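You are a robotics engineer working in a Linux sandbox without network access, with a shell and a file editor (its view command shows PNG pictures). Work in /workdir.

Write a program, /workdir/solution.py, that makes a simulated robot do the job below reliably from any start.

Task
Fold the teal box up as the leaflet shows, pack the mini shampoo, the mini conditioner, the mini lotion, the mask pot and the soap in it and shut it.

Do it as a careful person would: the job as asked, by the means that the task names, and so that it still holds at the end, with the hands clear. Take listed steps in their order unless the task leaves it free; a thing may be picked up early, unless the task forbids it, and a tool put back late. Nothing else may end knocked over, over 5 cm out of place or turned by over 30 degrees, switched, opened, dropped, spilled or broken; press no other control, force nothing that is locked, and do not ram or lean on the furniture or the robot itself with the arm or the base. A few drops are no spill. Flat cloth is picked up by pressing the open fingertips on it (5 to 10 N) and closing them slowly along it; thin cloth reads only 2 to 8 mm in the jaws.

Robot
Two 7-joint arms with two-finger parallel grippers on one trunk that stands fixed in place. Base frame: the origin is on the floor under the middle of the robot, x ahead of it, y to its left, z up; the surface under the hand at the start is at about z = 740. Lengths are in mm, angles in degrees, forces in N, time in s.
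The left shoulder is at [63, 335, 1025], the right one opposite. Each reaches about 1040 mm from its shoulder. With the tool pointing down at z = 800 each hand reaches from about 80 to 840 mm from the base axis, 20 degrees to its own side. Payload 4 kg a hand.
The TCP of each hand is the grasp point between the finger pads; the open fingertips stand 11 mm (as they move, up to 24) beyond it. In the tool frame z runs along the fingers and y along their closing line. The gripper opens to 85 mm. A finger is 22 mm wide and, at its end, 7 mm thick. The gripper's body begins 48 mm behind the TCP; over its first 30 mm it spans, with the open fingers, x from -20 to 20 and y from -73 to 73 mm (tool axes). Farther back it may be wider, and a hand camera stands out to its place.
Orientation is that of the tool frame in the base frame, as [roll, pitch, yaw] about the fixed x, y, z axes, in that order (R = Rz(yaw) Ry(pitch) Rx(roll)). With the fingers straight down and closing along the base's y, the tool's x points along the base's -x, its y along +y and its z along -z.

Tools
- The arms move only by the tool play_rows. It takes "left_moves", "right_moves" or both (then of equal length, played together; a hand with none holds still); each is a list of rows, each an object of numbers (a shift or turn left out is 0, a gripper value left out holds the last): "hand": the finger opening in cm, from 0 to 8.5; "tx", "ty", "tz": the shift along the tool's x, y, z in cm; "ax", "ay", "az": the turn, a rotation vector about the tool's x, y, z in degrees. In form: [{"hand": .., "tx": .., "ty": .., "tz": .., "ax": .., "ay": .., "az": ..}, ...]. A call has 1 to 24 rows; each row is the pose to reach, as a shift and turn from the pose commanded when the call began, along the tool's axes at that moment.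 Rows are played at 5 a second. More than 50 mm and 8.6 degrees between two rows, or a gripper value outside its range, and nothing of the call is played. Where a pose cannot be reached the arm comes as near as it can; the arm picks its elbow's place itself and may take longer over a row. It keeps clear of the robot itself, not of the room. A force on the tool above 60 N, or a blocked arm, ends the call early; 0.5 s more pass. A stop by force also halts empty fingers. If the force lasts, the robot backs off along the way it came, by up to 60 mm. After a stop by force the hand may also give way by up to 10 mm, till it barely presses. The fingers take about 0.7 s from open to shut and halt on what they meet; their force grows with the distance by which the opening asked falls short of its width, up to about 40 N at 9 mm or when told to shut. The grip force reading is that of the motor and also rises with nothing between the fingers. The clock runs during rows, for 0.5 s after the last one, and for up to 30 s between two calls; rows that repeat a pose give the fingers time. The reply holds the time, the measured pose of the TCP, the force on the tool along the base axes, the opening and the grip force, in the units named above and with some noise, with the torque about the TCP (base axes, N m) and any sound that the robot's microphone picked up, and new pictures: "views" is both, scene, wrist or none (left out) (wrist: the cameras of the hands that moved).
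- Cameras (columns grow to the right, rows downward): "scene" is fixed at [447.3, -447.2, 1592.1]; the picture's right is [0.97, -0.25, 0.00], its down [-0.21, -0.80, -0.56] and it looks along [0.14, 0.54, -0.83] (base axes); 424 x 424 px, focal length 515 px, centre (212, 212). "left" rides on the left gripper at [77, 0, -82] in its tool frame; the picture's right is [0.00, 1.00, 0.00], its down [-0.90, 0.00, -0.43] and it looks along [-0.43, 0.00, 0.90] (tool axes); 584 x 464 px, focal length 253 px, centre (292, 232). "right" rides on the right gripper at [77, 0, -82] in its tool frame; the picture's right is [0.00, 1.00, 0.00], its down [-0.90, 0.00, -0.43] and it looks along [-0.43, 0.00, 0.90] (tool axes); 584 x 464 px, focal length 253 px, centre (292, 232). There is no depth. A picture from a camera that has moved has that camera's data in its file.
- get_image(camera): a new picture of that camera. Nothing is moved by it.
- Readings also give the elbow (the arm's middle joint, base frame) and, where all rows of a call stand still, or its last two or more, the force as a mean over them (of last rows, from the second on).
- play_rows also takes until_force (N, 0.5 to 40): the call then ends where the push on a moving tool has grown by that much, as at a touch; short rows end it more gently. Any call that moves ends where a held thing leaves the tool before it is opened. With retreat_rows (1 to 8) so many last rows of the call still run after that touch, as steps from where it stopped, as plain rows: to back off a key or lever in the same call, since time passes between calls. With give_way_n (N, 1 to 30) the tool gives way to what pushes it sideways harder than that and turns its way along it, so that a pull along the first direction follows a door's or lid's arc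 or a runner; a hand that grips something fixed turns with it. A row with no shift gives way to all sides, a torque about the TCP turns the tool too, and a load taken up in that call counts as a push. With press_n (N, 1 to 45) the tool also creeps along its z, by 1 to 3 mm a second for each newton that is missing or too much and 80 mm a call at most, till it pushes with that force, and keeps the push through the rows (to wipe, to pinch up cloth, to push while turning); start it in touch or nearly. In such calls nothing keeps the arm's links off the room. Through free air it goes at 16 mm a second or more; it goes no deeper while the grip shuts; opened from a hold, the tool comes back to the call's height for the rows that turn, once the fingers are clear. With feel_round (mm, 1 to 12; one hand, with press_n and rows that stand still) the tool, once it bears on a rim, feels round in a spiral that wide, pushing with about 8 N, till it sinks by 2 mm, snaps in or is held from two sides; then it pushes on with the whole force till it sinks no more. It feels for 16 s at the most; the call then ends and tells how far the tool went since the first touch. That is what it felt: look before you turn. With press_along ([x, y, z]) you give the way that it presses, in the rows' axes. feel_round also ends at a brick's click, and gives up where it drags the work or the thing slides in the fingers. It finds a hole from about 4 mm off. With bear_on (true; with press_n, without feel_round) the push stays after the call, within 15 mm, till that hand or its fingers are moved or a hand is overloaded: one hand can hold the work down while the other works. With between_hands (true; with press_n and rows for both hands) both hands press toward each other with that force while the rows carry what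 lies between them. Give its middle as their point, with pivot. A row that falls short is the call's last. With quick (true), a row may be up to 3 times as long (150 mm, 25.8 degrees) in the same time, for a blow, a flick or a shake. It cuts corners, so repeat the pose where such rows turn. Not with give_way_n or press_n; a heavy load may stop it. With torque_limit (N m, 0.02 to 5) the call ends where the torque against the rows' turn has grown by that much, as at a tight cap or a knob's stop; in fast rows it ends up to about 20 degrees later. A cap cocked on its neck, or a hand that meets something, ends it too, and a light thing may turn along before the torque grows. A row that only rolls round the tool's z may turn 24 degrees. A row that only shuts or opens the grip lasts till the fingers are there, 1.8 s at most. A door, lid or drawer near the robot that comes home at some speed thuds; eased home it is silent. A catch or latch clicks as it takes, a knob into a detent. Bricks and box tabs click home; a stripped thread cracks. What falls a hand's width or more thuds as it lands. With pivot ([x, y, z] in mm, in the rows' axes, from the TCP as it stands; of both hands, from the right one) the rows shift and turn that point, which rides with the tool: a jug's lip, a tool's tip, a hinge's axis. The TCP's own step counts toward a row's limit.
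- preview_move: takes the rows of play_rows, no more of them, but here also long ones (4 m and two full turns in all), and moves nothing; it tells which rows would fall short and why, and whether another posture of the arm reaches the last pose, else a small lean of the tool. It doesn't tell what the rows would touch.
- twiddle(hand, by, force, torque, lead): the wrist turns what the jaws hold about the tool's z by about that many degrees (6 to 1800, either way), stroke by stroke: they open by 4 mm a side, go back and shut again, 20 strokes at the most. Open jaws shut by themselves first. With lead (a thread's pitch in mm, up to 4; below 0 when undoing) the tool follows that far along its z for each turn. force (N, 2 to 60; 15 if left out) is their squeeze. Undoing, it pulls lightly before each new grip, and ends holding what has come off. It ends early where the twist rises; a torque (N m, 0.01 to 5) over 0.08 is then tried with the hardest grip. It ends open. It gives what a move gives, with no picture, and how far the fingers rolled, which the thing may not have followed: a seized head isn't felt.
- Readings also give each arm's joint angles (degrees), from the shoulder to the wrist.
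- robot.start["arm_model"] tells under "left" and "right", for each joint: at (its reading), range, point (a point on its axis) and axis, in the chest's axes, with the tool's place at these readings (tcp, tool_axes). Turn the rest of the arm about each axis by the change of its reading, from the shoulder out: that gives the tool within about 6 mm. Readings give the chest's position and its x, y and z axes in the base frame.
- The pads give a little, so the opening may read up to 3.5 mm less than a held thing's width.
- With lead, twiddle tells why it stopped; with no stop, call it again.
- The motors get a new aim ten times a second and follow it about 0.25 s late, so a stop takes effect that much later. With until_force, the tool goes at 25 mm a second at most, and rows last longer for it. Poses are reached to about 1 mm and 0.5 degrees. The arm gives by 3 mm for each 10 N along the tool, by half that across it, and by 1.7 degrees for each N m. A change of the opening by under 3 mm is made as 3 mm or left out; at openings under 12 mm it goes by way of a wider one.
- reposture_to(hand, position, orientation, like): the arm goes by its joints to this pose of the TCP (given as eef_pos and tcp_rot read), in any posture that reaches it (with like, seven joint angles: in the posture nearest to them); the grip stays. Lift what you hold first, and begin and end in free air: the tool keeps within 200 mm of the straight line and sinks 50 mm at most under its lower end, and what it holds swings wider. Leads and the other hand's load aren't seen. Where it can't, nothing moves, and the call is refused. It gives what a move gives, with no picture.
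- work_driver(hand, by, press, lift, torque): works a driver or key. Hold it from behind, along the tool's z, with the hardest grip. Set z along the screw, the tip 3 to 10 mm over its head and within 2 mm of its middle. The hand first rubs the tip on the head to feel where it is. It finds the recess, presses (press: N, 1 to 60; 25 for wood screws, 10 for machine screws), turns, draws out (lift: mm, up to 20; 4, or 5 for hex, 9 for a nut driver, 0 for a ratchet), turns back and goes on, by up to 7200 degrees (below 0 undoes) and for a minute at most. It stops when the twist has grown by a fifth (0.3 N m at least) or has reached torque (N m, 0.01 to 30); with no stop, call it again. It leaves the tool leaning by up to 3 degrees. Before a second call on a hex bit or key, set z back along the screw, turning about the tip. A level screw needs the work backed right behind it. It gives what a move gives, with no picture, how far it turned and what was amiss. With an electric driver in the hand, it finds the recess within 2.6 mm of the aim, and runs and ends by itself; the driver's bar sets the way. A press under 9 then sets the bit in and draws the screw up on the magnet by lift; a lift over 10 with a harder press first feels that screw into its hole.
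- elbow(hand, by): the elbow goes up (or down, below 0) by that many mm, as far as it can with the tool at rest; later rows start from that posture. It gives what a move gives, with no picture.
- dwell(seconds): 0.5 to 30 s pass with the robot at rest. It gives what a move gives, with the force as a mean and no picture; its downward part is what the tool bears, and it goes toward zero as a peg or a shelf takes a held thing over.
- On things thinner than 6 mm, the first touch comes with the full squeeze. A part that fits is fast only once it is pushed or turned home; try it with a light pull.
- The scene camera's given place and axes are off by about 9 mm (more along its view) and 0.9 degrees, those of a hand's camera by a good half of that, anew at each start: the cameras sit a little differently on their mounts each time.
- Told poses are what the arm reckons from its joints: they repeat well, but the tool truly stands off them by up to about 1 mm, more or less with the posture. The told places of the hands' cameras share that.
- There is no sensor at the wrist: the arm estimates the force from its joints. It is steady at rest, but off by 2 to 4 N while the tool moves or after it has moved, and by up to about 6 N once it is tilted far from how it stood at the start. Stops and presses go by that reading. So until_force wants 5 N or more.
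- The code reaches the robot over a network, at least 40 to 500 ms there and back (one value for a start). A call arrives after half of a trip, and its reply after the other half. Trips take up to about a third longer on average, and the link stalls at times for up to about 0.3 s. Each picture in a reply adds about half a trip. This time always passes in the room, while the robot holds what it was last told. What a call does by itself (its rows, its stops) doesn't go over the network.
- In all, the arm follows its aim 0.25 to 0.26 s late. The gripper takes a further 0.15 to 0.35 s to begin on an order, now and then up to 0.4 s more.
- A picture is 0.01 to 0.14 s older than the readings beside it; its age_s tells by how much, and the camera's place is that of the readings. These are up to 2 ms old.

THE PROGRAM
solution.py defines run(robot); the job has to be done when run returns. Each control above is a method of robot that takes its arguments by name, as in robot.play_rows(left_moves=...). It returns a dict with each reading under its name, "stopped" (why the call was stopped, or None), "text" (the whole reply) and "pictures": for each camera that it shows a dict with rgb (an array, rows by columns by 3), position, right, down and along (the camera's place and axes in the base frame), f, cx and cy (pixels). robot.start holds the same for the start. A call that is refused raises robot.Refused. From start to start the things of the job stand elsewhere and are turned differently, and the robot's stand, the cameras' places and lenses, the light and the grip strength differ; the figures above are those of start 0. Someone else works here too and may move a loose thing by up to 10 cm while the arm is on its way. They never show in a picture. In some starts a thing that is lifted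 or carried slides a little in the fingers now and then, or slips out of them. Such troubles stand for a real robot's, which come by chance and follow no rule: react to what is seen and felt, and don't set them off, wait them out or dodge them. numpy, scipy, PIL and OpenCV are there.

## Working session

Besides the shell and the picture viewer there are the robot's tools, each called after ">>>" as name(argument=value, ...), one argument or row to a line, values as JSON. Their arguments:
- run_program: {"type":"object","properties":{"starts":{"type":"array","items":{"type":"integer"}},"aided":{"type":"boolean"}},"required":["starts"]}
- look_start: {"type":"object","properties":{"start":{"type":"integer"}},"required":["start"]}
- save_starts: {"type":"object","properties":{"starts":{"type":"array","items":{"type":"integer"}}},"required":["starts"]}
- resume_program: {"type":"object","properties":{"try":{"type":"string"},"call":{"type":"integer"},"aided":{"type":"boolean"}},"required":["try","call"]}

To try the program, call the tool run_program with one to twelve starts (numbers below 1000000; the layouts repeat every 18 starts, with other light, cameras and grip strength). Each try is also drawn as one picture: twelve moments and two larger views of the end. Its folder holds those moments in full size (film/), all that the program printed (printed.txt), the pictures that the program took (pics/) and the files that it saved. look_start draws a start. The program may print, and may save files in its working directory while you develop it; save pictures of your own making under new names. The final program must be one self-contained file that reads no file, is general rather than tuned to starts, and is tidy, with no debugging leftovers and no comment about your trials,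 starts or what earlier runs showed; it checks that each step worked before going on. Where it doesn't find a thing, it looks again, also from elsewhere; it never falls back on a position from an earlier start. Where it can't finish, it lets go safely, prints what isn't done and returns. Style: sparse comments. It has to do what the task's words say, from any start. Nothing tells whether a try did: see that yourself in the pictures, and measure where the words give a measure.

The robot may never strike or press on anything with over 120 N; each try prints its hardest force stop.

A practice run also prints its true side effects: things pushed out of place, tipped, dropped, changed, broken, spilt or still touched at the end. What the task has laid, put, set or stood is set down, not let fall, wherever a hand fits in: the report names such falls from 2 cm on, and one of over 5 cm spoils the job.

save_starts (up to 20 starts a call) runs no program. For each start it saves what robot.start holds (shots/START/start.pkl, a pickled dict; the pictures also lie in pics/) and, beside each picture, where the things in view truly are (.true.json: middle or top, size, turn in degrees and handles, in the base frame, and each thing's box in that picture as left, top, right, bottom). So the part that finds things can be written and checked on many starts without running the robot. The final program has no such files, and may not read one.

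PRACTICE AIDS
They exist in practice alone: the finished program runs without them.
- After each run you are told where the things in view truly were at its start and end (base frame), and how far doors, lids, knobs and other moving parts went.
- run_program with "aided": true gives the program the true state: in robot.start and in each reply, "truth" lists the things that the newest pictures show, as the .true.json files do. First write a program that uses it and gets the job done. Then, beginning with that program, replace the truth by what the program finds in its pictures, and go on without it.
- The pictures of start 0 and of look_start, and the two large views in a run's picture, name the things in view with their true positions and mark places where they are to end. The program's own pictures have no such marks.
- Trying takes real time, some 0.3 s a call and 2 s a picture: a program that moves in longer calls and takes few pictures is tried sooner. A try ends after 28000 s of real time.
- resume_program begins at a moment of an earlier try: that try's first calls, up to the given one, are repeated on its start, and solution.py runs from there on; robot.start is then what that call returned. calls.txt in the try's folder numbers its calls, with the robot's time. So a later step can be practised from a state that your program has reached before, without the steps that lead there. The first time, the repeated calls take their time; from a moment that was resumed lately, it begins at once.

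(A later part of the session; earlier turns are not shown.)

```bash
cd /workdir/runs; for d in $(ls | tail -4); do echo $d; grep "params\|^end\|^dwelt\|^free\|^up\|^later\|STOP" $d/log.txt | cut -c1-170 | sed 's/box=[^ ]* [^ ]* [^ ]* //'; done
```

```text
042_start26
params (160, 25, 55, 160, 160) 1798183529.819868
dwelt            t=57 rbe=-75 rfe=-75 rs=160 |r [79.8 -0.4 17.2] F[ 3.7  2.4 10.4]
free             t=60 rbe=-41 rfe=-41 rs=93 |l [-41.7  -0.5   7.2] F[ 0.9  0.5 38.4] |r [142.2   0.8  78.2] F[-0.5 -1.1 -1.2]
dwelt            t=108 lbe=-72 lfe=-72 ls=159 rbe=-41 rfe=-41 rs=93 |l [-82.    0.9  17. ] F[-1.8  0.6 10.9]
free             t=111 lbe=-38 lfe=-38 ls=92 rbe=-41 rfe=-41 rs=93 |l [-141.4    0.6   77.6] F[2.3 0.2 1.8] |r [36.7  1.9  7.9] F[ 4.   1
STOP stopped in row 14 (left hand): the force on the tool passed its limit at 60 N (the readings are from after the stop); the commanded pose is now the measured one
STOP stopped in row 2 (right hand): the force on the tool passed its limit at 77 N (the readings are from after the stop); the commanded pose is now the measured one
042_start44
params (165, 32, 55, 160, 140) 1798183529.8688312
dwelt            t=58  |r [78.6  0.6  4.1] F[0.9 1.3 2. ]
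free             t=61  |l [-39.7  -0.    6.9] F[-2.2 -1.7 37.3] |r [142.3   0.2  77.2] F[0.6 0.4 1.5]
dwelt            t=108 ls=3 |l [-78.9  -0.5   3.6] F[ 0.  -0.8  1.1]
free             t=110 ls=3 |l [-141.8   -0.6   76.6] F[ 1.2  0.2 -1. ] |r [37.3  3.   7.1] F[ 5.   2.1 37.2]
free             t=143 ls=3 |l [  0.1 -39.1   3. ] F[ 0.6 -1.2 25.3] |r [ 80.5 108.3  78.9] F[0.6 1.  1.9]
free             t=163 ls=3 |l [  1. -39.   3.] F[ 0.5 -0.9 25.8] |r [-79.4 108.1  77.3] F[ 1.  -1.   1.8]
free             t=199 ls=3 |l [  75.8 -103.5   78.3] F[ 0.9  0.2 -0.1] |r [-0.3 39.6  3.2] F[-0.3 -0.4 25.8]
free             t=217 ls=3 |l [ -76.1 -103.    77.2] F[-0.2  0.3  1.1] |r [-0.3 39.7  3.2] F[-0.3 -0.3 25.6]
dwelt            t=256 iw=25 ls=3 wt=127 |l [  -0.  -101.6   21.3] F[2.3 0.1 5. ]
free             t=258 fw=1 iw=14 ls=3 wt=71 |l [   0.4 -162.2   76.6] F[ 0.6  0.5 -0.4] |r [-2.4 -2.5  7.7] F[ 1.6  7.8 42.1]
free             t=278 fw=37 iw=14 ls=3 wt=71 |l [  -0.9 -136.8   38.3] F[1.2 1.  0. ]
free             t=289 fw=48 iw=14 ls=3 wt=71 |l [   0.9 -144.7   31.5] F[ 0.5  1.  -0.3]
042_start62
params (165, 32, 68, 156, 150) 1798183531.0025113
dwelt            t=54 rbe=-79 rfe=-79 rs=161 |r [79.2 -1.5 15.6] F[ 6.1  4.  21.1]
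free             t=56 rbe=-44 rfe=-44 rs=94 |l [-41.6  -0.    7.4] F[-0.1 -0.7 38.3] |r [141.3   0.1  78.1] F[ 1.7 -0.   0.8]
dwelt            t=108 lbe=-77 lfe=-77 ls=161 rbe=-44 rfe=-44 rs=94 |l [-82.6   0.7  15.9] F[-1.9 -2.1 17.9]
free             t=111 lbe=-42 lfe=-42 ls=93 rbe=-44 rfe=-44 rs=94 |l [-141.5    0.7   77.7] F[-0.7  0.6 -0.4] |r [37.4  1.9  7. ] F[ 6.6
STOP stopped in row 2 (right hand): the force on the tool passed its limit at 76 N (the readings are from after the stop); the commanded pose is now the measured one
STOP stopped in row 2 (right hand): the force on the tool passed its limit at 74 N (the readings are from after the stop); the commanded pose is now the measured one
042_start8
params (160, 25, 42, 153, 120) 1798183530.1900642
dwelt            t=47  |r [78.9 -0.6 10.3] F[0.2 0.2 1.7]
free             t=50  |l [-41.   -1.    6.6] F[-2.8 -0.7 37.4] |r [141.9   0.4  77.3] F[-1.6  0.4  0.1]
dwelt            t=92 lbe=-74 lfe=-74 ls=159 |l [-81.4   1.1  16.1] F[-2.3  0.1 10.6]
free             t=94 lbe=-39 lfe=-39 ls=92 |l [-141.4    0.2   76.3] F[ 0.8  0.3 -0.6] |r [36.8  1.7  7.4] F[ 4.5  1.  36.8]
free             t=126 lfe=-39 ls=92 |l [ -0.5 -39.5   3.2] F[ 2.  -1.8 24.3] |r [ 80.6 108.5  78.3] F[-1.2 -0.4 -1. ]
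STOP stopped in row 2 (right hand): the force on the tool passed its limit at 68 N (the readings are from after the stop); the commanded pose is now the measured one
```

```bash
cd /workdir; ls; ls dev; cat dev/mk.sh; cat dev/show.sh; wc -l dev/*.py
```

```text
__pycache__
dev
pics
runs
shots
solution.py
start0
base0.py
carton.py
dbg.py
e1.py
e2.py
e3.py
e4.py
e5.py
kin.py
mk.sh
r.py
rect.py
rig.py
show.sh
t1.py
x1.py
x2.py
x3.py
x4.py
x5.py
x6.py
x7.py
x8.py
#!/bin/bash
cd /workdir/dev; cat "$@" > ../solution.py; python3 -m py_compile ../solution.py
#!/bin/bash
cd /workdir/runs; d=$(ls | tail -1); echo $d; cut -c1-300 $d/log.txt | grep -v "^right_\|^chest\|^left_\|^\['" | sed "${1:-s/xxxx//}"; tail -2 $d/calls.txt
   81 dev/base0.py
   60 dev/carton.py
   39 dev/dbg.py
    9 dev/e1.py
   31 dev/e2.py
   31 dev/e3.py
   30 dev/e4.py
   33 dev/e5.py
   78 dev/kin.py
   18 dev/r.py
   10 dev/rect.py
  159 dev/rig.py
   15 dev/t1.py
  104 dev/x1.py
   21 dev/x2.py
  136 dev/x3.py
   65 dev/x4.py
   62 dev/x5.py
   28 dev/x6.py
   61 dev/x7.py
  111 dev/x8.py
 1182 total
```

```bash
cd /workdir/dev; cat kin.py rig.py carton.py dbg.py
```

```text
import numpy as np
import cv2
from scipy.spatial.transform import Rotation

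HANDS = ("left", "right")
UP = np.array([0.0, 0.0, 1.0])


def unit(v):
    v = np.asarray(v, float)
    return v / np.linalg.norm(v)


def rot(axis, degrees):
    return cv2.Rodrigues(unit(axis) * np.radians(degrees))[0]


def rotvec(R):
    return np.degrees(Rotation.from_matrix(R).as_rotvec())


def from_rotvec(w):
    return cv2.Rodrigues(np.radians(np.asarray(w, float)))[0]


def wrap(degrees):
    return (degrees + 180.0) % 360.0 - 180.0


def tool_frame(along, camera):
    """Tool axes with the fingers along `along` and the camera on the side `camera`."""
    z = unit(along)
    x = unit(np.asarray(camera, float) - z * np.dot(camera, z))
    return np.column_stack([x, np.cross(z, x), z])


def tip_length(gap):
    """How far the fingertips stand beyond the TCP at this opening."""
    return 11.2 + 0.885 * (np.sqrt(57.15 ** 2 - (gap / 2 - 4.9) ** 2) - 43.04)


class Chain:
    """Kinematics of one arm."""

    def __init__(self, model, chest, axes):
        axes = np.array(axes, float).T
        self.at = np.array(model["at"], float)
        self.range = np.array(model["range"], float)
        self.point = np.array(model["point"]) @ axes.T + chest
        self.axis = np.array([unit(axes @ a) for a in model["axis"]])
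        self.tcp = axes @ model["tcp"] + chest
        self.tool = Rotation.from_matrix(axes @ np.array(model["tool_axes"]).T).as_matrix()

    def forward(self, q):
        R, t = np.eye(3), np.zeros(3)
        points, axes = np.zeros((7, 3)), np.zeros((7, 3))
        for i in range(7):
            points[i], axes[i] = R @ self.point[i] + t, R @ self.axis[i]
            turn = from_rotvec(axes[i] * (q[i] - self.at[i]))
            R, t = turn @ R, turn @ (t - points[i]) + points[i]
        return R @ self.tcp + t, R @ self.tool, points, axes

    def solve(self, p, R, q, rounds=40):
        """The joint angles nearest to q for a pose, limits aside, and the error left (mm)."""
        q = np.array(q, float)
        for _ in range(rounds):
            p1, R1, points, axes = self.forward(q)
            e = np.r_[(p - p1) / 300.0, np.radians(rotvec(R @ R1.T))]
            size = np.linalg.norm(e)
            if size < 1e-3:
                break
            J = np.vstack([np.cross(axes, p1 - points).T / 300.0, axes.T])
            step = J.T @ np.linalg.solve(J @ J.T + 2e-3 * np.eye(6), e * min(1.0, 0.3 / size))
            q += np.degrees(step)
        return q, 300.0 * size

    def margin(self, q):
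        return np.minimum(q - self.range[:, 0], self.range[:, 1] - q)


class Trouble(Exception):
    pass


class Hand:
    """One arm: its readings, and the pose it was last told to take."""

    def __init__(self, rig, name):
        start = rig.robot.start
        self.rig, self.name = rig, name
        self.side = 1.0 if name == "left" else -1.0
        self.chain = Chain(start["arm_model"][name], np.array(start["chest position"]), start["chest axes"])
        self.aim = self.pose()
        self.opening = min(self.read("finger_gap"), 85.0)
        self.bearing = False

    def read(self, what):
        return np.array(self.rig.last[f"{self.name}_{what}"], float)

    def pose(self):
        return self.read("eef_pos"), Rotation.from_euler("xyz", self.read("tcp_rot"), degrees=True).as_matrix()

    def tip(self):
        p, R = self.pose()
        return p + R[:, 2] * tip_length(self.opening)

    def aimed_tip(self):
        return self.aim[0] + self.aim[1][:, 2] * tip_length(self.opening)

    def sync(self, slack=1.2):
        p, R = self.pose()
        if np.linalg.norm(p - self.aim[0]) > slack or np.linalg.norm(rotvec(R.T @ self.aim[1])) > 0.7:
            self.aim = (p, R)

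    def rows(self, way, step=40.0, turn=8.0):
        """Cuts a way of (fingertip, orientation) points into rows of TCP poses."""
        tip, R = self.aimed_tip(), self.aim[1]
        length, out = tip_length(self.opening), []
        for goal, G in way:
            goal, G = tip if goal is None else np.asarray(goal, float), R if G is None else G
            w = rotvec(G @ R.T)
            n = int(np.ceil(max(np.linalg.norm(goal - tip) / step, np.linalg.norm(w) / turn, 1.0) - 1e-6))
            for k in np.arange(1, n + 1) / n:
                Rk = from_rotvec(w * k) @ R
                out.append((tip + (goal - tip) * k - Rk[:, 2] * length, Rk))
            tip, R = goal, G
        return out

    def move(self, way, step=40.0, turn=8.0, gap=None, **options):
        self.opening = self.opening if gap is None else gap
        return self.rig.play({self: self.rows(way, step, turn)}, {self: gap}, **options)

    def go(self, tip=None, R=None, **options):
        return self.move([(tip, R)], **options)

    def shift(self, by, **options):
        return self.go(self.aimed_tip() + by, **options)

    def wait(self, rows=3, **options):
        return self.move([(None, None)] * rows, **options)

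    def settle(self, tip, R=None):
        """Moves in free air until the measured fingertip is at `tip`."""
        R = self.aim[1] if R is None else R
        for _ in range(3):
            self.sync()
            if np.linalg.norm(self.tip() - tip) < 1.2:
                return
            self.go(tip, R, step=15.0)
        if np.linalg.norm(self.tip() - tip) > 4.0:
            raise Trouble(f"the {self.name} hand cannot reach {np.round(tip)}")

    def trace(self, rows, q=None):
        """Joint angles along the rows, and their least margin to a limit (negative: out of reach)."""
        q = self.read("joint angles") if q is None else q
        least = 180.0
        for p, R in rows:
            q, error = self.chain.solve(p, R, q)
            least = min(least, self.chain.margin(q).min() if error < 2.0 else -error)
        return q, least

    def crossing(self, tip, R, height):
        """A way over `height` to a pose, turning the wrist whichever way its joints allow."""
        start, R0 = self.aimed_tip(), self.aim[1]
        a, b = start.copy(), np.array(tip, float)
        a[2], b[2] = max(a[2], height), max(b[2], height)
        yaw = lambda M: np.degrees(np.arctan2(M[1, 0], M[0, 0]))
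        short = wrap(yaw(R) - yaw(R0))
        best = None
        for spin in (short, short - np.copysign(360.0, short)):
            tilt = rotvec(rot(UP, -spin) @ R @ R0.T)
            n = int(abs(spin) // 60) + 1
            way = [(a, R0)] * int(a[2] > start[2] + 1)
            way += [(a + (b - a) * k, rot(UP, spin * k) @ from_rotvec(tilt * k) @ R0) for k in np.arange(1, n + 1) / n]
            way += [(tip, R)] * int(b[2] > tip[2] + 1)
            least = self.trace(self.rows(way, 80.0, 20.0))[1]
            if best is None or least > best[0]:
                best = (least, way)
            if least > 5.0:
                break
        return best[1]

    def travel(self, tip, R, height, gap=None, **options):
        self.sync()
        self.opening = self.opening if gap is None else gap
        self.move(self.crossing(tip, R, height), step=42.0, gap=gap, **options)
        self.settle(np.asarray(tip, float), R)

    def touch(self, by, force=5.0):
        """Moves until something is felt; tells whether it was."""
        return bool(self.shift(by, step=10.0, until_force=force)["stopped"])

    def bear(self, force, lean=(0.0, 0.0, 0.0)):
        """Presses straight down and keeps doing so; `lean` is the sideways push wanted."""
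        rest = self.read("force")
        down = list(self.aim[1].T @ -UP)
        self.wait(4, press_n=force, press_along=down, bear_on=True)
        for _ in range(2):
            drag = (self.read("force") - rest + lean) * [1, 1, 0]
            if np.linalg.norm(drag) < 2.5:
                break
            self.move([(self.aimed_tip() + drag / 2.2, None), (None, None)], press_n=force, press_along=down, bear_on=True)
        self.bearing = True


class Rig:
    def __init__(self, robot):
        self.robot, self.last = robot, robot.start
        self.left, self.right = Hand(self, "left"), Hand(self, "right")
        self.hands = (self.left, self.right)

    def play(self, rows, gaps=None, views=None, **options):
        total = max(len(r) for r in rows.values())
        rows = {hand: r + r[-1:] * (total - len(r)) for hand, r in rows.items()}
        for first in range(0, total, 24):
            call = dict(options)
            for hand, poses in rows.items():
                p0, R0 = hand.aim
                gap = (gaps or {}).get(hand)
                moves = []
                for p, R in poses[first:first + 24]:
                    values = np.r_[R0.T @ (p - p0) / 10.0, rotvec(R0.T @ R)]
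                    moves.append({k: round(float(v), 3) for k, v in zip(("tx", "ty", "tz", "ax", "ay", "az"), values)})
                    if gap is not None:
                        moves[-1]["hand"] = round(gap / 10.0, 2)
                call[hand.name + "_moves"] = moves
            if views and first + 24 >= total:
                call["views"] = views
            self.last = self.robot.play_rows(**call)
            stopped = self.last["stopped"]
            for hand, poses in rows.items():
                hand.bearing = False
                hand.aim = hand.pose() if stopped or "press_n" in options else poses[first:first + 24][-1]
            if stopped:
                if "as much as was asked" not in stopped: log("STOP", stopped)
                break
        return self.last


TABLE = 740.0
CARD = 3.0


def mirrored(half):
    return half + [(-x, y) for x, y in reversed(half)]


def panel_table():
    """name: (parent, a point of its crease, the way it reaches out when flat, outline), in the flat blank."""
    panels = {
        "base": (None, (0, 0), (0, 1), mirrored([(116.5, -76.5), (116.5, 76.5)])),
        "front wall": ("base", (0, -76.5), (0, -1), mirrored([(116.0, -127.7), (116.0, -76.5)])),
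        "wall top": ("front wall", (0, -127.7), (0, -1), mirrored([(112.0, -134.5), (112.0, -127.7)])),
        "inner wall": ("wall top", (0, -134.5), (0, -1), mirrored([(110.0, -182.0), (112.0, -134.5)])),
        "back wall": ("base", (0, 76.5), (0, 1), mirrored([(114.5, 76.5), (114.5, 127.5)])),
        "lid": ("back wall", (0, 127.5), (0, 1), mirrored([(112.3, 127.5), (112.3, 270.6)])),
        "lid flap": ("lid", (0, 270.6), (0, 1), mirrored([(106.0, 270.6), (95.0, 314.0)])),
    }
    for name, s in (("right", 1), ("left", -1)):
        flip = lambda points: [(s * x, y) for x, y in points][::s]
        panels[f"{name} side"] = ("base", (s * 116.5, 0), (s, 0), flip([(116.5, -73), (167.5, -73), (167.5, 73), (116.5, 73)]))
        ear = [(119.5, 73), (166, 73), (166, 112), (156, 131.5), (119.5, 131.5)]
        panels[f"{name} back ear"] = (f"{name} side", (s * 142.5, 73), (0, 1), flip(ear))
        panels[f"{name} front ear"] = (f"{name} side", (s * 142.5, -73), (0, -1), flip([(x, -y) for x, y in ear[::-1]]))
        wing = [(112.3, 134), (122, 137), (135, 148), (154, 180), (154, 247), (112.3, 264)]
        panels[f"{name} lid wing"] = ("lid", (s * 112.3, 199), (s, 0), flip(wing))
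    return panels


PANELS = panel_table()


class Carton:
    """The box: where it lies and how far each crease is folded."""

    def __init__(self, x, y, yaw):
        self.x, self.y, self.yaw = x, y, yaw
        self.angle = dict.fromkeys(PANELS, 0.0)

    def way(self, x, y, z=0.0):
        return rot(UP, self.yaw) @ np.array([x, y, z], float)

    def at(self, x, y, z=0.0):
        return np.array([self.x, self.y, TABLE]) + self.way(x, y, z)

    def local(self, p):
        return (np.asarray(p) - self.at(0, 0)) @ rot(UP, self.yaw)

    def placing(self, name, angles=None):
        """Rotation and shift that take a point of the flat blank (mid-card at z = 0) to the room."""
        if name == "base":
            return rot(UP, self.yaw), self.at(0, 0, CARD / 2)
        parent, crease, out, _ = PANELS[name]
        R, t = self.placing(parent, angles)
        turn = rot([out[1], -out[0], 0], (angles or {}).get(name, self.angle[name]))
        crease = np.array([*crease, 0.0])
        return R @ turn, t + R @ (crease - turn @ crease)


np.set_printoptions(precision=1, suppress=True, linewidth=250)
_LOG = open("log.txt", "w")
def log(*a): print(*a, file=_LOG, flush=True)
def truth(r): return {t["name"]: t for t in r.get("truth", [])}
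SHORT = {k: "".join(w[0] for w in k.split()) for k in PANELS}
def true_update(rig, box):
    T = truth(rig.last)
    if "teal box" in T:
        box.x, box.y = T["teal box"]["centre"][:2]; box.yaw = T["teal box"]["yaw"]
    for k, v in T.items():
        if "now" in v: box.angle[k[9:]] = v["now"]
def state(tag, rig, box, hands=None):
    T = truth(rig.last); b = T.get("teal box", {})
    s = f"{tag:16s} t={rig.last['time']:.0f} box={b.get('centre')},{b.get('yaw')},{b.get('tilt')} "
    s += " ".join(f"{SHORT[k[9:]]}={v['now']:.0f}" for k, v in sorted(T.items()) if "now" in v and abs(v["now"]) >= 0.5)
    for h in hands or rig.hands:
        s += f" |{h.name[0]} {box.local(h.tip())} F{rot(UP, box.yaw).T @ h.read('force')}"
    snd = [l for l in rig.last["text"].split("\n") if not l.startswith(("left_", "right_", "time", "chest", "left joints", "right joints", "taken", "stopped"))]
    snd += [f"{k}={v}" for k, v in rig.last.items() if not k.startswith(("left", "right", "time", "chest", "text", "pictures", "truth", "stopped", "arm_model", "taken", "heard"))]
    log(s, *snd)
def snap(rig, *cams):
    for c in cams or ("scene",): rig.last = {**rig.last, **rig.robot.get_image(camera=c)}
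def resume(robot, start=8):
    import pickle
    log(list(robot.start.keys()))
    first = dict(robot.start)
    if "arm_model" not in first:
        first["arm_model"] = pickle.load(open(f"/workdir/shots/{start}/start.pkl", "rb"))["arm_model"]
    first.update(robot.dwell(seconds=0.5))
    robot.start = first
    rig = Rig(robot); box = Carton(0, 0, 0)
    for h in rig.hands:
        if h.opening < 3: h.opening = 0.0
    for c in ("left", "right", "scene"):
        snap(rig, c); true_update(rig, box)
    state("resume", rig, box)
    return rig, box
```

```bash
cd /workdir/dev; cat x3.py x4.py x5.py x6.py
```

```text
FINGERTIP = np.array([(sx * 11.0, sy * y, z) for sx in (1, -1) for sy in (1, -1) for y, z in ((6.0, 0.0), (12.4, -7.0))])


def against(point, normal, R):
    """Where the tip of the shut fingers is when they touch a face at `point`."""
    corners = FINGERTIP @ R.T
    depth = corners @ normal
    weight = np.exp(-(depth - depth.min()) / 2.0)
    corner = weight @ corners / weight.sum()
    return point - corner - normal * (depth.min() - corner @ normal)


def flap_tip(box, name, angles, R, overlap=18.0, along=0.0):
    """The fingertip's place for pushing a panel near its edge, and the panel's outer normal."""
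    Rp, t = box.placing(name, angles)
    _, crease, out, outline = PANELS[name]
    out = np.array([*out, 0.0])
    length = max((np.array(outline) - crease) @ out[:2])
    edge = Rp @ (np.array([*crease, 0.0]) + out * length + np.cross(UP, out) * along) + t
    e, n = Rp @ out, -Rp[:, 2]
    if n[2] < 0 and e[2] > 0:
        level = unit(n * [1, 1, 0])
        tip = edge + level * (12.4 + 1.5 * e[2]) - UP * overlap
    else:
        tip = against(edge - e * (overlap - 7.0) + n * 1.5, n, R)
    tip[2] = max(tip[2], TABLE + 4.0)
    return tip, n


def dwell(rig, seconds):
    rig.last = rig.robot.dwell(seconds=seconds)


def hold(rig, box, hand, x, y, away, camera, force=30, lean=(0, 0, 0), tilt=25):
    R = tool_frame(-UP - away * np.tan(np.radians(tilt)), camera)
    hand.travel(box.at(x, y, 18), R, TABLE + 100, gap=0)
    hand.touch(-25 * UP)
    hand.bear(force, np.array(lean))
    true_update(rig, box); state("hold", rig, box)


def let_go(rig, box, hand):
    hand.shift(30 * UP, step=10); hand.sync()


def prise(rig, box, hand, R, crease, out, L, force, upto):
    edge = crease + out * L
    hand.travel(edge + out * 12 + 8 * UP, R, TABLE + 90, gap=0)
    hand.touch(-15 * UP)
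    z = hand.tip()[2]
    p = edge + out * 5; p[2] = z
    hand.go(p, step=4)
    along = list(R.T @ -out)
    hand.wait(4, press_n=force, press_along=along); state("pressed", rig, box)
    p = hand.aimed_tip()
    way = [(p + L * (out * (np.cos(t) - 1) + UP * np.sin(t)), None) for t in np.radians(np.linspace(0, upto, 16)[1:])]
    hand.move(way, press_n=force, press_along=along); state("prised", rig, box)
    hand.shift(out * 35, step=10); hand.sync()
    true_update(rig, box); state("free", rig, box)


def fold(rig, box, hand, name, upto, seconds):
    R = hand.aim[1]
    t0 = box.angle[name]
    out = box.way(*PANELS[name][2])
    p = flap_tip(box, name, {name: t0}, R)[0]
    hand.go(p + out * 10, step=15); hand.settle(p + out * 10)
    way = []
    for t in np.arange(t0, upto, 8).tolist() + [upto]:
        p, n = flap_tip(box, name, {name: t}, R)
        way.append((p - n * (t > 90) * 2, None))
    hand.move(way, step=10); true_update(rig, box); state("folded %d" % upto, rig, box)
    dwell(rig, seconds); state("dwelt", rig, box)
    back = [(flap_tip(box, name, {name: t}, R)[0], None) for t in np.arange(upto, upto * .45, -10)]
    hand.move(back, step=12); hand.shift(out * 10); hand.sync(); true_update(rig, box); state("free", rig, box)


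def ear_tip(box, name, R, deg, side=90, r=48, z=18):
    Rp, t = box.placing(name, {name: deg, PANELS[name][0]: side})
    _, crease, out, _ = PANELS[name]
    c = Rp @ [crease[0], crease[1] + out[1] * r, 0] + t
    n = -unit(Rp[:, 2] * [1, 1, 0])
    p = c + n * (1.5 - (FINGERTIP @ R.T @ n).min())
    p[2] = TABLE + z
    return p, n


def fold_ear(rig, box, hand, name, R, upto, seconds):
    p, n = ear_tip(box, name, R, 0)
    hand.travel(p + n * 22, R, TABLE + 80, gap=0)
    for a, b in ((0, 30), (30, 70), (70, 110), (110, upto)):
        hand.move([(ear_tip(box, name, R, t)[0], None) for t in np.arange(a, b, 10).tolist() + [b]], step=12); state("ear %d" % b, rig, box)
    dwell(rig, seconds)
    hand.move([(ear_tip(box, name, R, t)[0], None) for t in np.arange(upto, upto * .4, -12)] + [(None, None)])
    hand.shift(60 * UP); true_update(rig, box); state("free", rig, box)


def home(rig):
    for h in rig.hands:
        R = tool_frame(-UP, [0, -h.side, 0]); p = np.array([450, h.side * 280, 950.])
        rig.last = rig.robot.reposture_to(hand=h.name, position=list(p), orientation=list(Rotation.from_matrix(R).as_euler("xyz", degrees=True)), like=[-18, 23, -41, 102, 17, 60, 61])
        h.aim = h.pose(); log(h.name, h.read("joint angles"))


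def look(rig, box, *cams):
    snap(rig, *cams); true_update(rig, box); state("look", rig, box)


def sides(rig, box, F, K):
    for name, s, pusher, holder in (("right side", 1, K, F), ("left side", -1, F, K)):
        out = box.way(s, 0)
        cam = box.way(0, 1) * (1 if pusher is F else -1)
        hold(rig, box, holder, -s * 60, 0, cam, -cam, 35, lean=out * 4)
        R = tool_frame(-UP, cam)
        prise(rig, box, pusher, R, box.at(s * 116.5, 0), out, 51, 15, 48)
        look(rig, box, pusher.name)
        fold(rig, box, pusher, name, 156, 4)
        pusher.travel(box.at(s * 130, 0, 150) - cam * 100, R, TABLE + 100)
        let_go(rig, box, holder)
        holder.travel(box.at(0, 0, 150) + cam * 200, holder.aim[1], TABLE + 100)
    look(rig, box, "left", "right")


def ears(rig, box, F, K):
    for end, sy, pusher, holder in (("back", 1, K, F), ("front", -1, F, K)):
        hold(rig, box, holder, 0, -sy * 40, box.way(0, -sy), box.way(-1, 0), 25)
        R = tool_frame(-UP, box.way(-1, 0))
        for nm in ("right", "left"):
            fold_ear(rig, box, pusher, f"{nm} {end} ear", R, 162 if end == "back" else 156, 4)
        pusher.travel(box.at(0, sy * 200, 150), R, TABLE + 100)
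        look(rig, box, pusher.name, holder.name)
        if end == "back":
            let_go(rig, box, holder)
            holder.travel(box.at(0, -200, 150), holder.aim[1], TABLE + 100)


def leaning(way, degrees, camera):
    return tool_frame(-UP - way * np.tan(np.radians(degrees)), camera)


def lift_edge(rig, box, hand, R, edge, out, force, path):
    hand.travel(edge + out * 14 + 8 * UP, R, TABLE + 90, gap=0)
    hand.touch(-15 * UP)
    p = edge + out * 6; p[2] = hand.tip()[2]
    hand.go(p, step=4)
    hand.wait(4, press_n=force, press_along=list(R.T @ -out)); state("pressed", rig, box)
    p = hand.aimed_tip()
    for a, z in path:
        hand.go(p - out * a + UP * z, step=3.5); state("lift", rig, box, [hand])
    hand.shift(out * 50, step=10); hand.sync()
    true_update(rig, box); state("free", rig, box)


def front(rig, box, F, K):
    out = box.way(0, -1)
    let_go(rig, box, K)
    hold(rig, box, K, 0, 0, -out, -out, 40, lean=out * 5, tilt=30)
    R = tool_frame(-UP, box.way(-1, 0))
    lift_edge(rig, box, F, R, box.at(0, -182.5), out, 15, [(1.3, 11), (4.3, 24), (9, 33), (14, 38), (22, 42), (32, 45)])
    look(rig, box, "left")
    R = leaning(out, 15, out)
    A = lambda t, a, b: {"front wall": t, "wall top": a, "inner wall": b}
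    corner = lambda y, z: against(box.at(0, y, z), out, R)
    F.travel(corner(-192, 8), R, TABLE + 40)
    for y, z in ((-178, 9), (-165, 16), (-150, 26), (-135, 35), (-126, 36), (-127, 25), (-128, 14)):
        F.go(corner(y, z), step=6); state("curl", rig, box, [F])
    F.touch(-15 * UP); state("down", rig, box, [F])
    F.wait(4, press_n=22, press_along=list(R.T @ -out)); state("pressed", rig, box)
    p = F.aimed_tip()
    for t in (5, 10, 15, 20, 25, 30, 40, 50, 60):
        F.go(p + 51 * (-out * (1 - np.cos(np.radians(t))) + UP * np.sin(np.radians(t))) - UP * t / 8, step=3.5); state("lift", rig, box, [F])
    F.shift(out * 40, step=10); F.sync(); state("free", rig, box)
    look(rig, box, "left", "right", "scene")


def roll(rig, box, F, K):
    out = box.way(0, -1)
    let_go(rig, box, K)
    hold(rig, box, K, 0, 25, -out, -out, 35, tilt=30)
    def place(fw, wt, iw, d, tilt, gap):
        Rp, t = box.placing("inner wall", {"front wall": fw, "wall top": wt, "inner wall": iw})
        R = leaning(out, tilt, box.way(-1, 0))
        across = out * np.cos(np.radians(tilt)) - UP * np.sin(np.radians(tilt))
        back = 6.0 * np.clip((180 - fw - wt - iw - tilt) / 10, 0, 1)
        p = Rp @ [0, -134.5 - d, -1.5] + t + across * (gap / 2 + back)
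        log("   outer tip", box.local(p + across * gap / 2), "wall at", -78 - 40 / np.tan(np.radians(fw)))
        return p, R
    stages = ((25, 37, 4, 39, 48, 48), (45, 38, 4, 39, 48, 48), (60, 42, 4, 39, 48, 48), (68, 48, 5, 39, 48, 48), (72, 56, 7, 39, 48, 48), (74, 66, 10, 39, 44, 48), (75, 72, 12, 39, 37, 48), (76, 78, 14, 39, 30, 48), (78, 81, 19, 39, 22, 48),
              (80, 82, 24, 39, 16, 45), (83, 81, 33, 39, 8, 45), (85, 80, 42, 39, 0, 41), (87, 80, 52, 39, 0, 35), (88, 82, 62, 40, 0, 28), (89, 84, 72, 41, 0, 20))
    p, R = place(*stages[0])
    F.travel(p + out * 10, R, TABLE + 60, gap=48)
    for s in stages[1:]:
        F.move([place(*s)], step=8, turn=4, gap=s[5]); state(str(s), rig, box); log("   gap", F.read("finger_gap"), F.read("grip_force"))
    F.move([(box.at(0, -73, 11), None)] * 4, gap=0); state("pinch", rig, box); log(rig.last["text"])
    dwell(rig, 2); state("dwelt", rig, box)
    look(rig, box, "left", "right", "scene")
    F.move([(box.at(0, -73, 14), None)] * 4, gap=50); state("open", rig, box)
    F.shift(100 * UP); state("up", rig, box)
    look(rig, box, "left", "right", "scene")


def wings(rig, box, F, K, wing=170, flap=175):
    back = box.way(0, 1)
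    K.travel(box.at(0, 330, 150), K.aim[1], TABLE + 120)
    for name, s in (("right lid wing", 1), ("left lid wing", -1)):
        out = box.way(s, 0)
        hold(rig, box, F, -s * 60, 203, -back, -back, 35, lean=out * 4, tilt=30)
        R = tool_frame(-UP, back)
        prise(rig, box, K, R, box.at(s * 112.3, 203), out, 41.7, 16, 50)
        look(rig, box, "right")
        fold(rig, box, K, name, wing, 4)
        K.travel(box.at(0, 330, 150), R, TABLE + 100)
        let_go(rig, box, F)
    hold(rig, box, F, 0, 160, -back, -back, 45, lean=back * 5, tilt=30)
    R = tool_frame(-UP, box.way(-1, 0))
    prise(rig, box, K, R, box.at(0, 270.6), back, 43.4, 24, 50)
    look(rig, box, "right")
    fold(rig, box, K, "lid flap", flap, 4)
    K.shift(80 * UP)
    let_go(rig, box, F)
    look(rig, box, "left", "right", "scene")


def lid_tip(box, R, bw, lid, d):
    name = "lid" if d > 0 else "back wall"
    Rp, t = box.placing(name, {"back wall": bw, "lid": lid})
    return against(Rp @ [0, 127.5 + d, -1.5] + t, -Rp[:, 2], R)


def back_wall(rig, box, F, K):
    back = box.way(0, 1)
    s = -1
    hold(rig, box, F, -s * 45, 35, -back, -back, 40, tilt=32)
    R = leaning(back, 48, -back)
    p = box.at(s * 111, 176, 16)
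    K.travel(p - R[:, 2] * 55, R, TABLE + 100, gap=30)
    K.go(p, step=15)
    K.move([(p, None)] * 3, gap=0); state("gripped", rig, box, [K]); log(K.read("finger_gap"), K.read("grip_force"))
    hinge = box.at(0, 76.5, 1.5)
    swung = lambda a: (hinge + rot(box.way(1, 0), a) @ (p - hinge), rot(box.way(1, 0), a) @ R)
    for a in (10, 20, 30, 40, 50, 60, 70, 80, 90):
        K.move([swung(a - 5), swung(a)]); state("lift %d" % a, rig, box)
    dwell(rig, 5); log(K.read("joint angles"))
    look(rig, box, "scene")
    K.move([swung(a) for a in (85, 80, 75, 70, 65, 60, 55)]); state("back", rig, box)
    K.move([swung(55)] * 3, gap=30)
    K.shift(-K.aim[1][:, 2] * 60); state("free", rig, box)
    K.shift(UP * 60); K.shift(back * 200)
    let_go(rig, box, F)
    F.shift(100 * UP - back * 50)
    look(rig, box, "left", "right", "scene")


def seat(rig, box, F):
    R = tool_frame(-UP, box.way(-1, 0))
    F.travel(box.at(0, -72.5, 64), R, TABLE + 100, gap=0)
    F.touch(-20 * UP); state("touch", rig, box, [F])
    F.wait(8, press_n=42); state("seat", rig, box, [F])
    F.shift(40 * UP); F.sync()




def shut(rig, box, F, K):
    back = box.way(0, 1)
    R = leaning(-back, 35, box.way(-1, 0))
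    F.travel(against(box.at(0, -73.5, 64), UP, R), R, TABLE + 100, gap=0)
    F.touch(-20 * UP); F.bear(25); state("brace", rig, box)
    R = leaning(back, 55, back)
    p = lid_tip(box, R, 22, 0, 118)
    K.travel(p + back * 50, R, TABLE + 200, gap=0)
    def push(bw, lid, d, lean, deep):
        R = leaning(back, lean, back)
        K.go(lid_tip(box, R, bw, lid, d) - back * deep - UP * 5 * np.sin(np.radians(max(bw + lid - 90, 0))), R, step=8); state(str((bw, lid, d)), rig, box)
    for s in ((22, 0, 118, 55, 0), (35, 3, 118, 55, 0), (45, 6, 118, 50, 0), (55, 15, 118, 45, 0), (62, 22, 105, 45, 0), (68, 20, 80, 45, 1), (78, 15, 45, 45, 3), (88, 12, 20, 45, 5),
                                   (90, 20, 18, 45, 7), (90, 30, 18, 45, 7), (90, 40, 18, 45, 7), (90, 50, 18, 40, 7), (90, 60, 18, 30, 6), (90, 65, 18, 25, 6), (90, 70, 18, 20, 6), (90, 75, 18, 15, 5), (90, 80, 18, 10, 5)):
        push(*s)
    look(rig, box, "left", "right", "scene")
    F.shift(8 * UP - back * 6, step=5); F.sync(); F.shift(-back * 30); state("F away", rig, box)
    push(90, 90, 18, 0, 5)
    R = leaning(-back, 25, -back)
    F.travel(against(box.at(0, -55, 80), UP, R), R, TABLE + 90)
    F.touch(-35 * UP); state("touch", rig, box)
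    for f in (10, 25):
        F.wait(6, press_n=f, press_along=list(R.T @ -UP), bear_on=True); state("press %d" % f, rig, box)
    K.shift(60 * UP + back * 30); state("K off", rig, box)
    F.sync(); F.shift(20 * UP); F.shift(60 * UP - back * 100); state("F off", rig, box)
    dwell(rig, 10); state("later", rig, box)
    look(rig, box, "left", "right", "scene")
```

```bash
cd /workdir/dev; cat x7.py x8.py r.py
```

```text
def crease_inner(rig, box, F, K, force=28):
    out = box.way(0, -1)
    R = tool_frame(-UP, box.way(-1, 0))
    edge = box.at(0, -182.7)
    F.travel(edge + out * 14 + 8 * UP, R, TABLE + 90, gap=0)
    F.touch(-15 * UP)
    p = edge + out * 6; p[2] = F.tip()[2]
    F.go(p, step=4)
    F.wait(5, press_n=force, press_along=list(R.T @ -out)); state("pressed", rig, box)
    p = F.aimed_tip()
    for a, push, down, s in ((8, 28, 0, 0), (16, 28, 0, 0), (24, 28, 4, 0), (32, 26, 9, 1), (40, 22, 11, 4), (50, 18, 12, 6), (60, 14, 13, 6), (70, 11, 13, 6), (80, 8, 12, 6), (90, 6, 10, 6), (100, 5, 8, 7)):
        t = np.radians(a)
        F.go(p - out * (48.2 * (1 - np.cos(t)) + (push - force) / 1.8) + UP * (48.2 * np.sin(t) + 1.5 * (a > 10) - s - down / 3.3), step=3.5); state("lift %d" % a, rig, box, [F])
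    F.shift(out * 30, step=10); F.sync(); state("free", rig, box, [F])
    name = "inner wall"
    for t in (70, 85, 100, 115, 130, 145):
        p, n = flap_tip(box, name, {name: t - 5, "wall top": 5, "front wall": 0}, R, overlap=14)
        F.go(p - n * 2, step=8); state("fold %d" % t, rig, box, [F])
    dwell(rig, 4); state("dwelt", rig, box, [F])
    F.move([(flap_tip(box, name, {name: t, "wall top": 5, "front wall": 0}, R, overlap=14)[0], None) for t in (130, 115, 100, 85, 70)], step=12)
    F.shift(out * 20); F.sync(); state("free", rig, box, [F])


def raise_front(rig, box, F, K):
    out = box.way(0, -1)
    R = tool_frame(-UP, out)
    edge = box.at(0, -136)
    F.travel(edge + out * 35 + 8 * UP, R, TABLE + 70, gap=0)
    F.touch(-15 * UP)
    p = edge + out * 12; p[2] = F.tip()[2]
    F.go(p, step=6)
    F.wait(5, press_n=24, press_along=list(R.T @ -out)); state("pressed", rig, box)
    p = F.aimed_tip()
    for a, push in ((8, 24), (16, 24), (24, 22), (32, 18), (40, 15), (50, 12), (60, 10), (70, 9)):
        t = np.radians(a)
        F.go(p - out * (58 * (1 - np.cos(t)) + (push - 24) / 1.8) + UP * (58 * np.sin(t) - max(a - 30, 0) * 0.4), step=3.5); state("lift %d" % a, rig, box, [F])
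    F.shift(out * 40, step=10); F.sync(); state("free", rig, box, [F])
    F.settle(box.at(0, -146, 32))
    for y in (-120, -105, -95, -90):
        F.go(box.at(0, y, 32), step=8); state("fold %d" % y, rig, box, [F])
    dwell(rig, 3)
    F.shift(out * 55, step=12); F.sync(); state("free", rig, box, [F])
    look(rig, box, "left", "right", "scene")


def cage(rig, box, F, K):
    out = box.way(0, -1)
    let_go(rig, box, K)
    hold(rig, box, K, 0, 25, -out, -out, 35, tilt=30)
    def place(fw, a, tilt, gap):
        Rp, t = box.placing("front wall", {"front wall": fw})
        across = out * np.cos(np.radians(tilt)) - UP * np.sin(np.radians(tilt))
        return Rp @ [0, -76.5 - a, -1.5] + t - across * gap / 2, leaning(out, tilt, box.way(-1, 0))
    p, R = place(45, 62, 45, 44)
    F.travel(box.at(0, -128, 76), R, TABLE + 76, gap=44); state("near", rig, box)
    F.go(box.at(0, -115, 67), step=8); state("near", rig, box)
    for s in ((45, 62, 45, 44), (53, 52, 45, 44), (60, 44, 45, 44), (75, 42, 42, 44), (87, 39, 30, 44), (88, 38, 20, 44), (88, 37, 11, 41), (88, 30, 0, 36), (88, 17, 0, 30), (88, 8, 0, 25), (88, 7, 0, 18)):
        F.move([place(*s)], step=8, turn=4, gap=s[3]); state(str(s), rig, box); log("   gap", F.read("finger_gap"), F.read("grip_force"), rig.last.get("heard"))
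    F.move([(box.at(0, -73, 9), None)] * 4, gap=0); state("pinch", rig, box); log("   gap", F.read("finger_gap"), F.read("grip_force"), rig.last.get("heard"))


SIDEWAYS, DOWNWARD = 1.8, 3.3


def arc(length, degrees):
    """Where the outer corner of a panel's edge is: (outward, up) from its crease."""
    c, s = np.cos(np.radians(degrees)), np.sin(np.radians(degrees))
    return np.array([length * c + 1.5 * s, length * s - 1.5 * c])


def edge_way(length, upto, last_push=5.0):
    way = []
    for a, push, down, s in ((0, 24, 0, 0), (8, 24, 0, 0), (16, 24, 1, 0), (24, 22, 4, 0), (32, 18, 6, 0.5), (40, 14, 7, 2), (50, 10, 7, 5), (60, 8, 7, 6.5), (75, 6, 7, 6.5), (90, 5, 7, 6.5), (105, 4, 7, 6.5)):
        if a < upto:
            way.append((arc(length, a) + [6.0 - push / SIDEWAYS, -s - down / DOWNWARD], a))
    for a in [a for a in (120, 135, 150) if a < upto - 5] + [upto]:
        push = last_push if a == upto else 5.0
        way.append((arc(length - 9, a) + [6.0 - push * np.sin(np.radians(a)) / SIDEWAYS, push * np.cos(np.radians(a)) / DOWNWARD], a))
    return way


def stroke(rig, box, hand, R, crease, out, length, way, seconds, leave):
    hand.travel(crease + out * (length + 14) + 8 * UP, R, TABLE + 90, gap=0)
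    hand.touch(-15 * UP)
    floor = hand.tip()[2]
    at = lambda q: np.r_[(crease + out * q[0])[:2], floor + 1.5 + q[1]]
    hand.go(at((length + 7, -1.5)), step=5)
    for q, tag in way:
        hand.go(at(q), step=4); state("stroke %s" % (tag,), rig, box, [hand]); log("      lag", box.local(hand.aimed_tip()) - box.local(hand.tip()))
    dwell(rig, seconds); state("dwelt", rig, box, [hand])
    hand.move([(at(q), None) for q in leave], step=15); state("free", rig, box)


def crease(rig, box, hand, R, name, length, upto, last_push=5.0, seconds=4, y=None):
    _, c, out, _ = PANELS[name]
    leave = [arc(length - 9, a) + [6, 0] for a in (135, 115)] + [np.array([12.0, length + 8]), np.array([25.0, length + 25])]
    stroke(rig, box, hand, R, box.at(*c) if y is None else box.at(c[0], y), box.way(*out), length, edge_way(length, upto, last_push), seconds, leave)


def sides2(rig, box, F, K, upto, push):
    for name, s, pusher, holder in (("right side", 1, K, F), ("left side", -1, F, K)):
        out = box.way(s, 0)
        cam = box.way(0, 1) * (1 if pusher is F else -1)
        hold(rig, box, holder, -s * 40, 0, cam, -cam, 38, lean=out * 4)
        R = tool_frame(-UP, cam)
        look(rig, box, "scene")
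        crease(rig, box, pusher, R, name, 51, upto, push)
        pusher.travel(box.at(s * 130, 0, 150) - cam * 100, R, TABLE + 100)
        let_go(rig, box, holder)
        holder.travel(box.at(0, 0, 150) + cam * 200, holder.aim[1], TABLE + 100)
    look(rig, box, "left", "right")


def crease_roll(rig, box, F, K, top):
    out = box.way(0, -1)
    let_go(rig, box, K)
    hold(rig, box, K, 0, 0, -out, -out, 42, lean=out * 5, tilt=30)
    R = tool_frame(-UP, box.way(-1, 0))
    link = lambda w: 6.8 * np.array([np.cos(np.radians(w)), np.sin(np.radians(w))])
    way = []
    stages = [(0, 0, 24, 0, 0), (4, 4, 24, 0, 0), (9, 9, 22, 0, 0), (13, 13, 16, 0, 0), (25, 15, 12, 2, 0), (38, 15, 10, 5, 2.5)]
    if top > 45: stages += [(top, 15, 9, 10, 6.5)]
    for iw, F_, off in ((18, 28, 4), (30, 24, 12), (45, 18, 20), (60, 14, 28), (75, 12, 35), (90, 10, 40), (105, 8, 45)):
        slope = np.radians(top + off)
        stages.append((top, iw, F_ * np.cos(slope), F_ * np.sin(slope), 6.5))
    for w, iw, push, down, s in stages:
        if w + iw <= 125:
            q = link(w) + arc(48.2, w + iw) + [6.0 - push / SIDEWAYS, -s - down / DOWNWARD]
        else:
            q = link(w) + arc(39.0, w + iw) + [6.0 - push / SIDEWAYS, -down / DOWNWARD]
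        way.append((q, (w, iw)))
    leave = [link(30) + arc(39.0, a) + [6, 0] for a in (135, 115)] + [np.array([18.0, 62]), np.array([35.0, 75])]
    stroke(rig, box, F, R, box.at(0, -127.7), out, 55.0, way, 2, leave)


def seat2(rig, box, F, K):
    let_go(rig, box, K)
    side = box.way(1, 0)
    R = leaning(side, 30, side)
    K.travel(box.at(55, 25, 100), R, TABLE + 100)
    K.travel(against(box.at(50, -72, 66), UP, R), R, TABLE + 70)
    K.touch(-20 * UP); state("touch", rig, box)
    K.wait(8, press_n=35, press_along=list(R.T @ -UP)); state("seat", rig, box); log(rig.last.get("heard"))
    heard = rig.last.get("heard")
    K.shift(40 * UP); K.sync()
    K.travel(box.at(60, 150, 150), R, TABLE + 100)
    F.move([(box.at(0, -73, 12), None)] * 4, gap=40); state("open", rig, box)
    F.shift(70 * UP); state("up", rig, box)
    look(rig, box, "left")
    return box.angle["front wall"] > 85


def wings2(rig, box, F, K, wing, flap):
    back = box.way(0, 1)
    K.travel(box.at(0, 330, 150), K.aim[1], TABLE + 120)
    for name, s in (("right lid wing", 1), ("left lid wing", -1)):
        out = box.way(s, 0)
        hold(rig, box, F, -s * 40, 205, -back, -back, 38, lean=out * 4, tilt=30)
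        R = tool_frame(-UP, back)
        look(rig, box, "scene")
        crease(rig, box, K, R, name, 41.7, wing, y=208)
        K.travel(box.at(0, 330, 150), R, TABLE + 100)
        let_go(rig, box, F)
    hold(rig, box, F, 0, 160, -back, -back, 45, lean=back * 5, tilt=30)
    R = tool_frame(-UP, box.way(-1, 0))
    look(rig, box, "right")
    crease(rig, box, K, R, "lid flap", 43.4, flap)
    K.shift(60 * UP)
    let_go(rig, box, F)
    look(rig, box, "left", "right", "scene")


def run(robot):
    import os, time
    for n in range(10):
        try: os.mkdir(f"/tmp/slot{n}"); break
        except FileExistsError: pass
    upto, push, top, wing, flap = P = ((160, 25, 55, 160, 160), (165, 32, 55, 160, 140), (160, 25, 42, 153, 120), (165, 32, 68, 156, 150))[n % 4]
    log("params", P, time.time())
    rig = Rig(robot); box = Carton(0, 0, 0); true_update(rig, box)
    F, K = rig.left, rig.right
    home(rig)
    sides2(rig, box, F, K, upto, push); ears(rig, box, F, K); crease_roll(rig, box, F, K, top); raise_front(rig, box, F, K); cage(rig, box, F, K)
    if not seat2(rig, box, F, K): return
    wings2(rig, box, F, K, wing, flap)
    back_wall(rig, box, F, K)
    shut(rig, box, F, K)
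    log("end", time.time())
```

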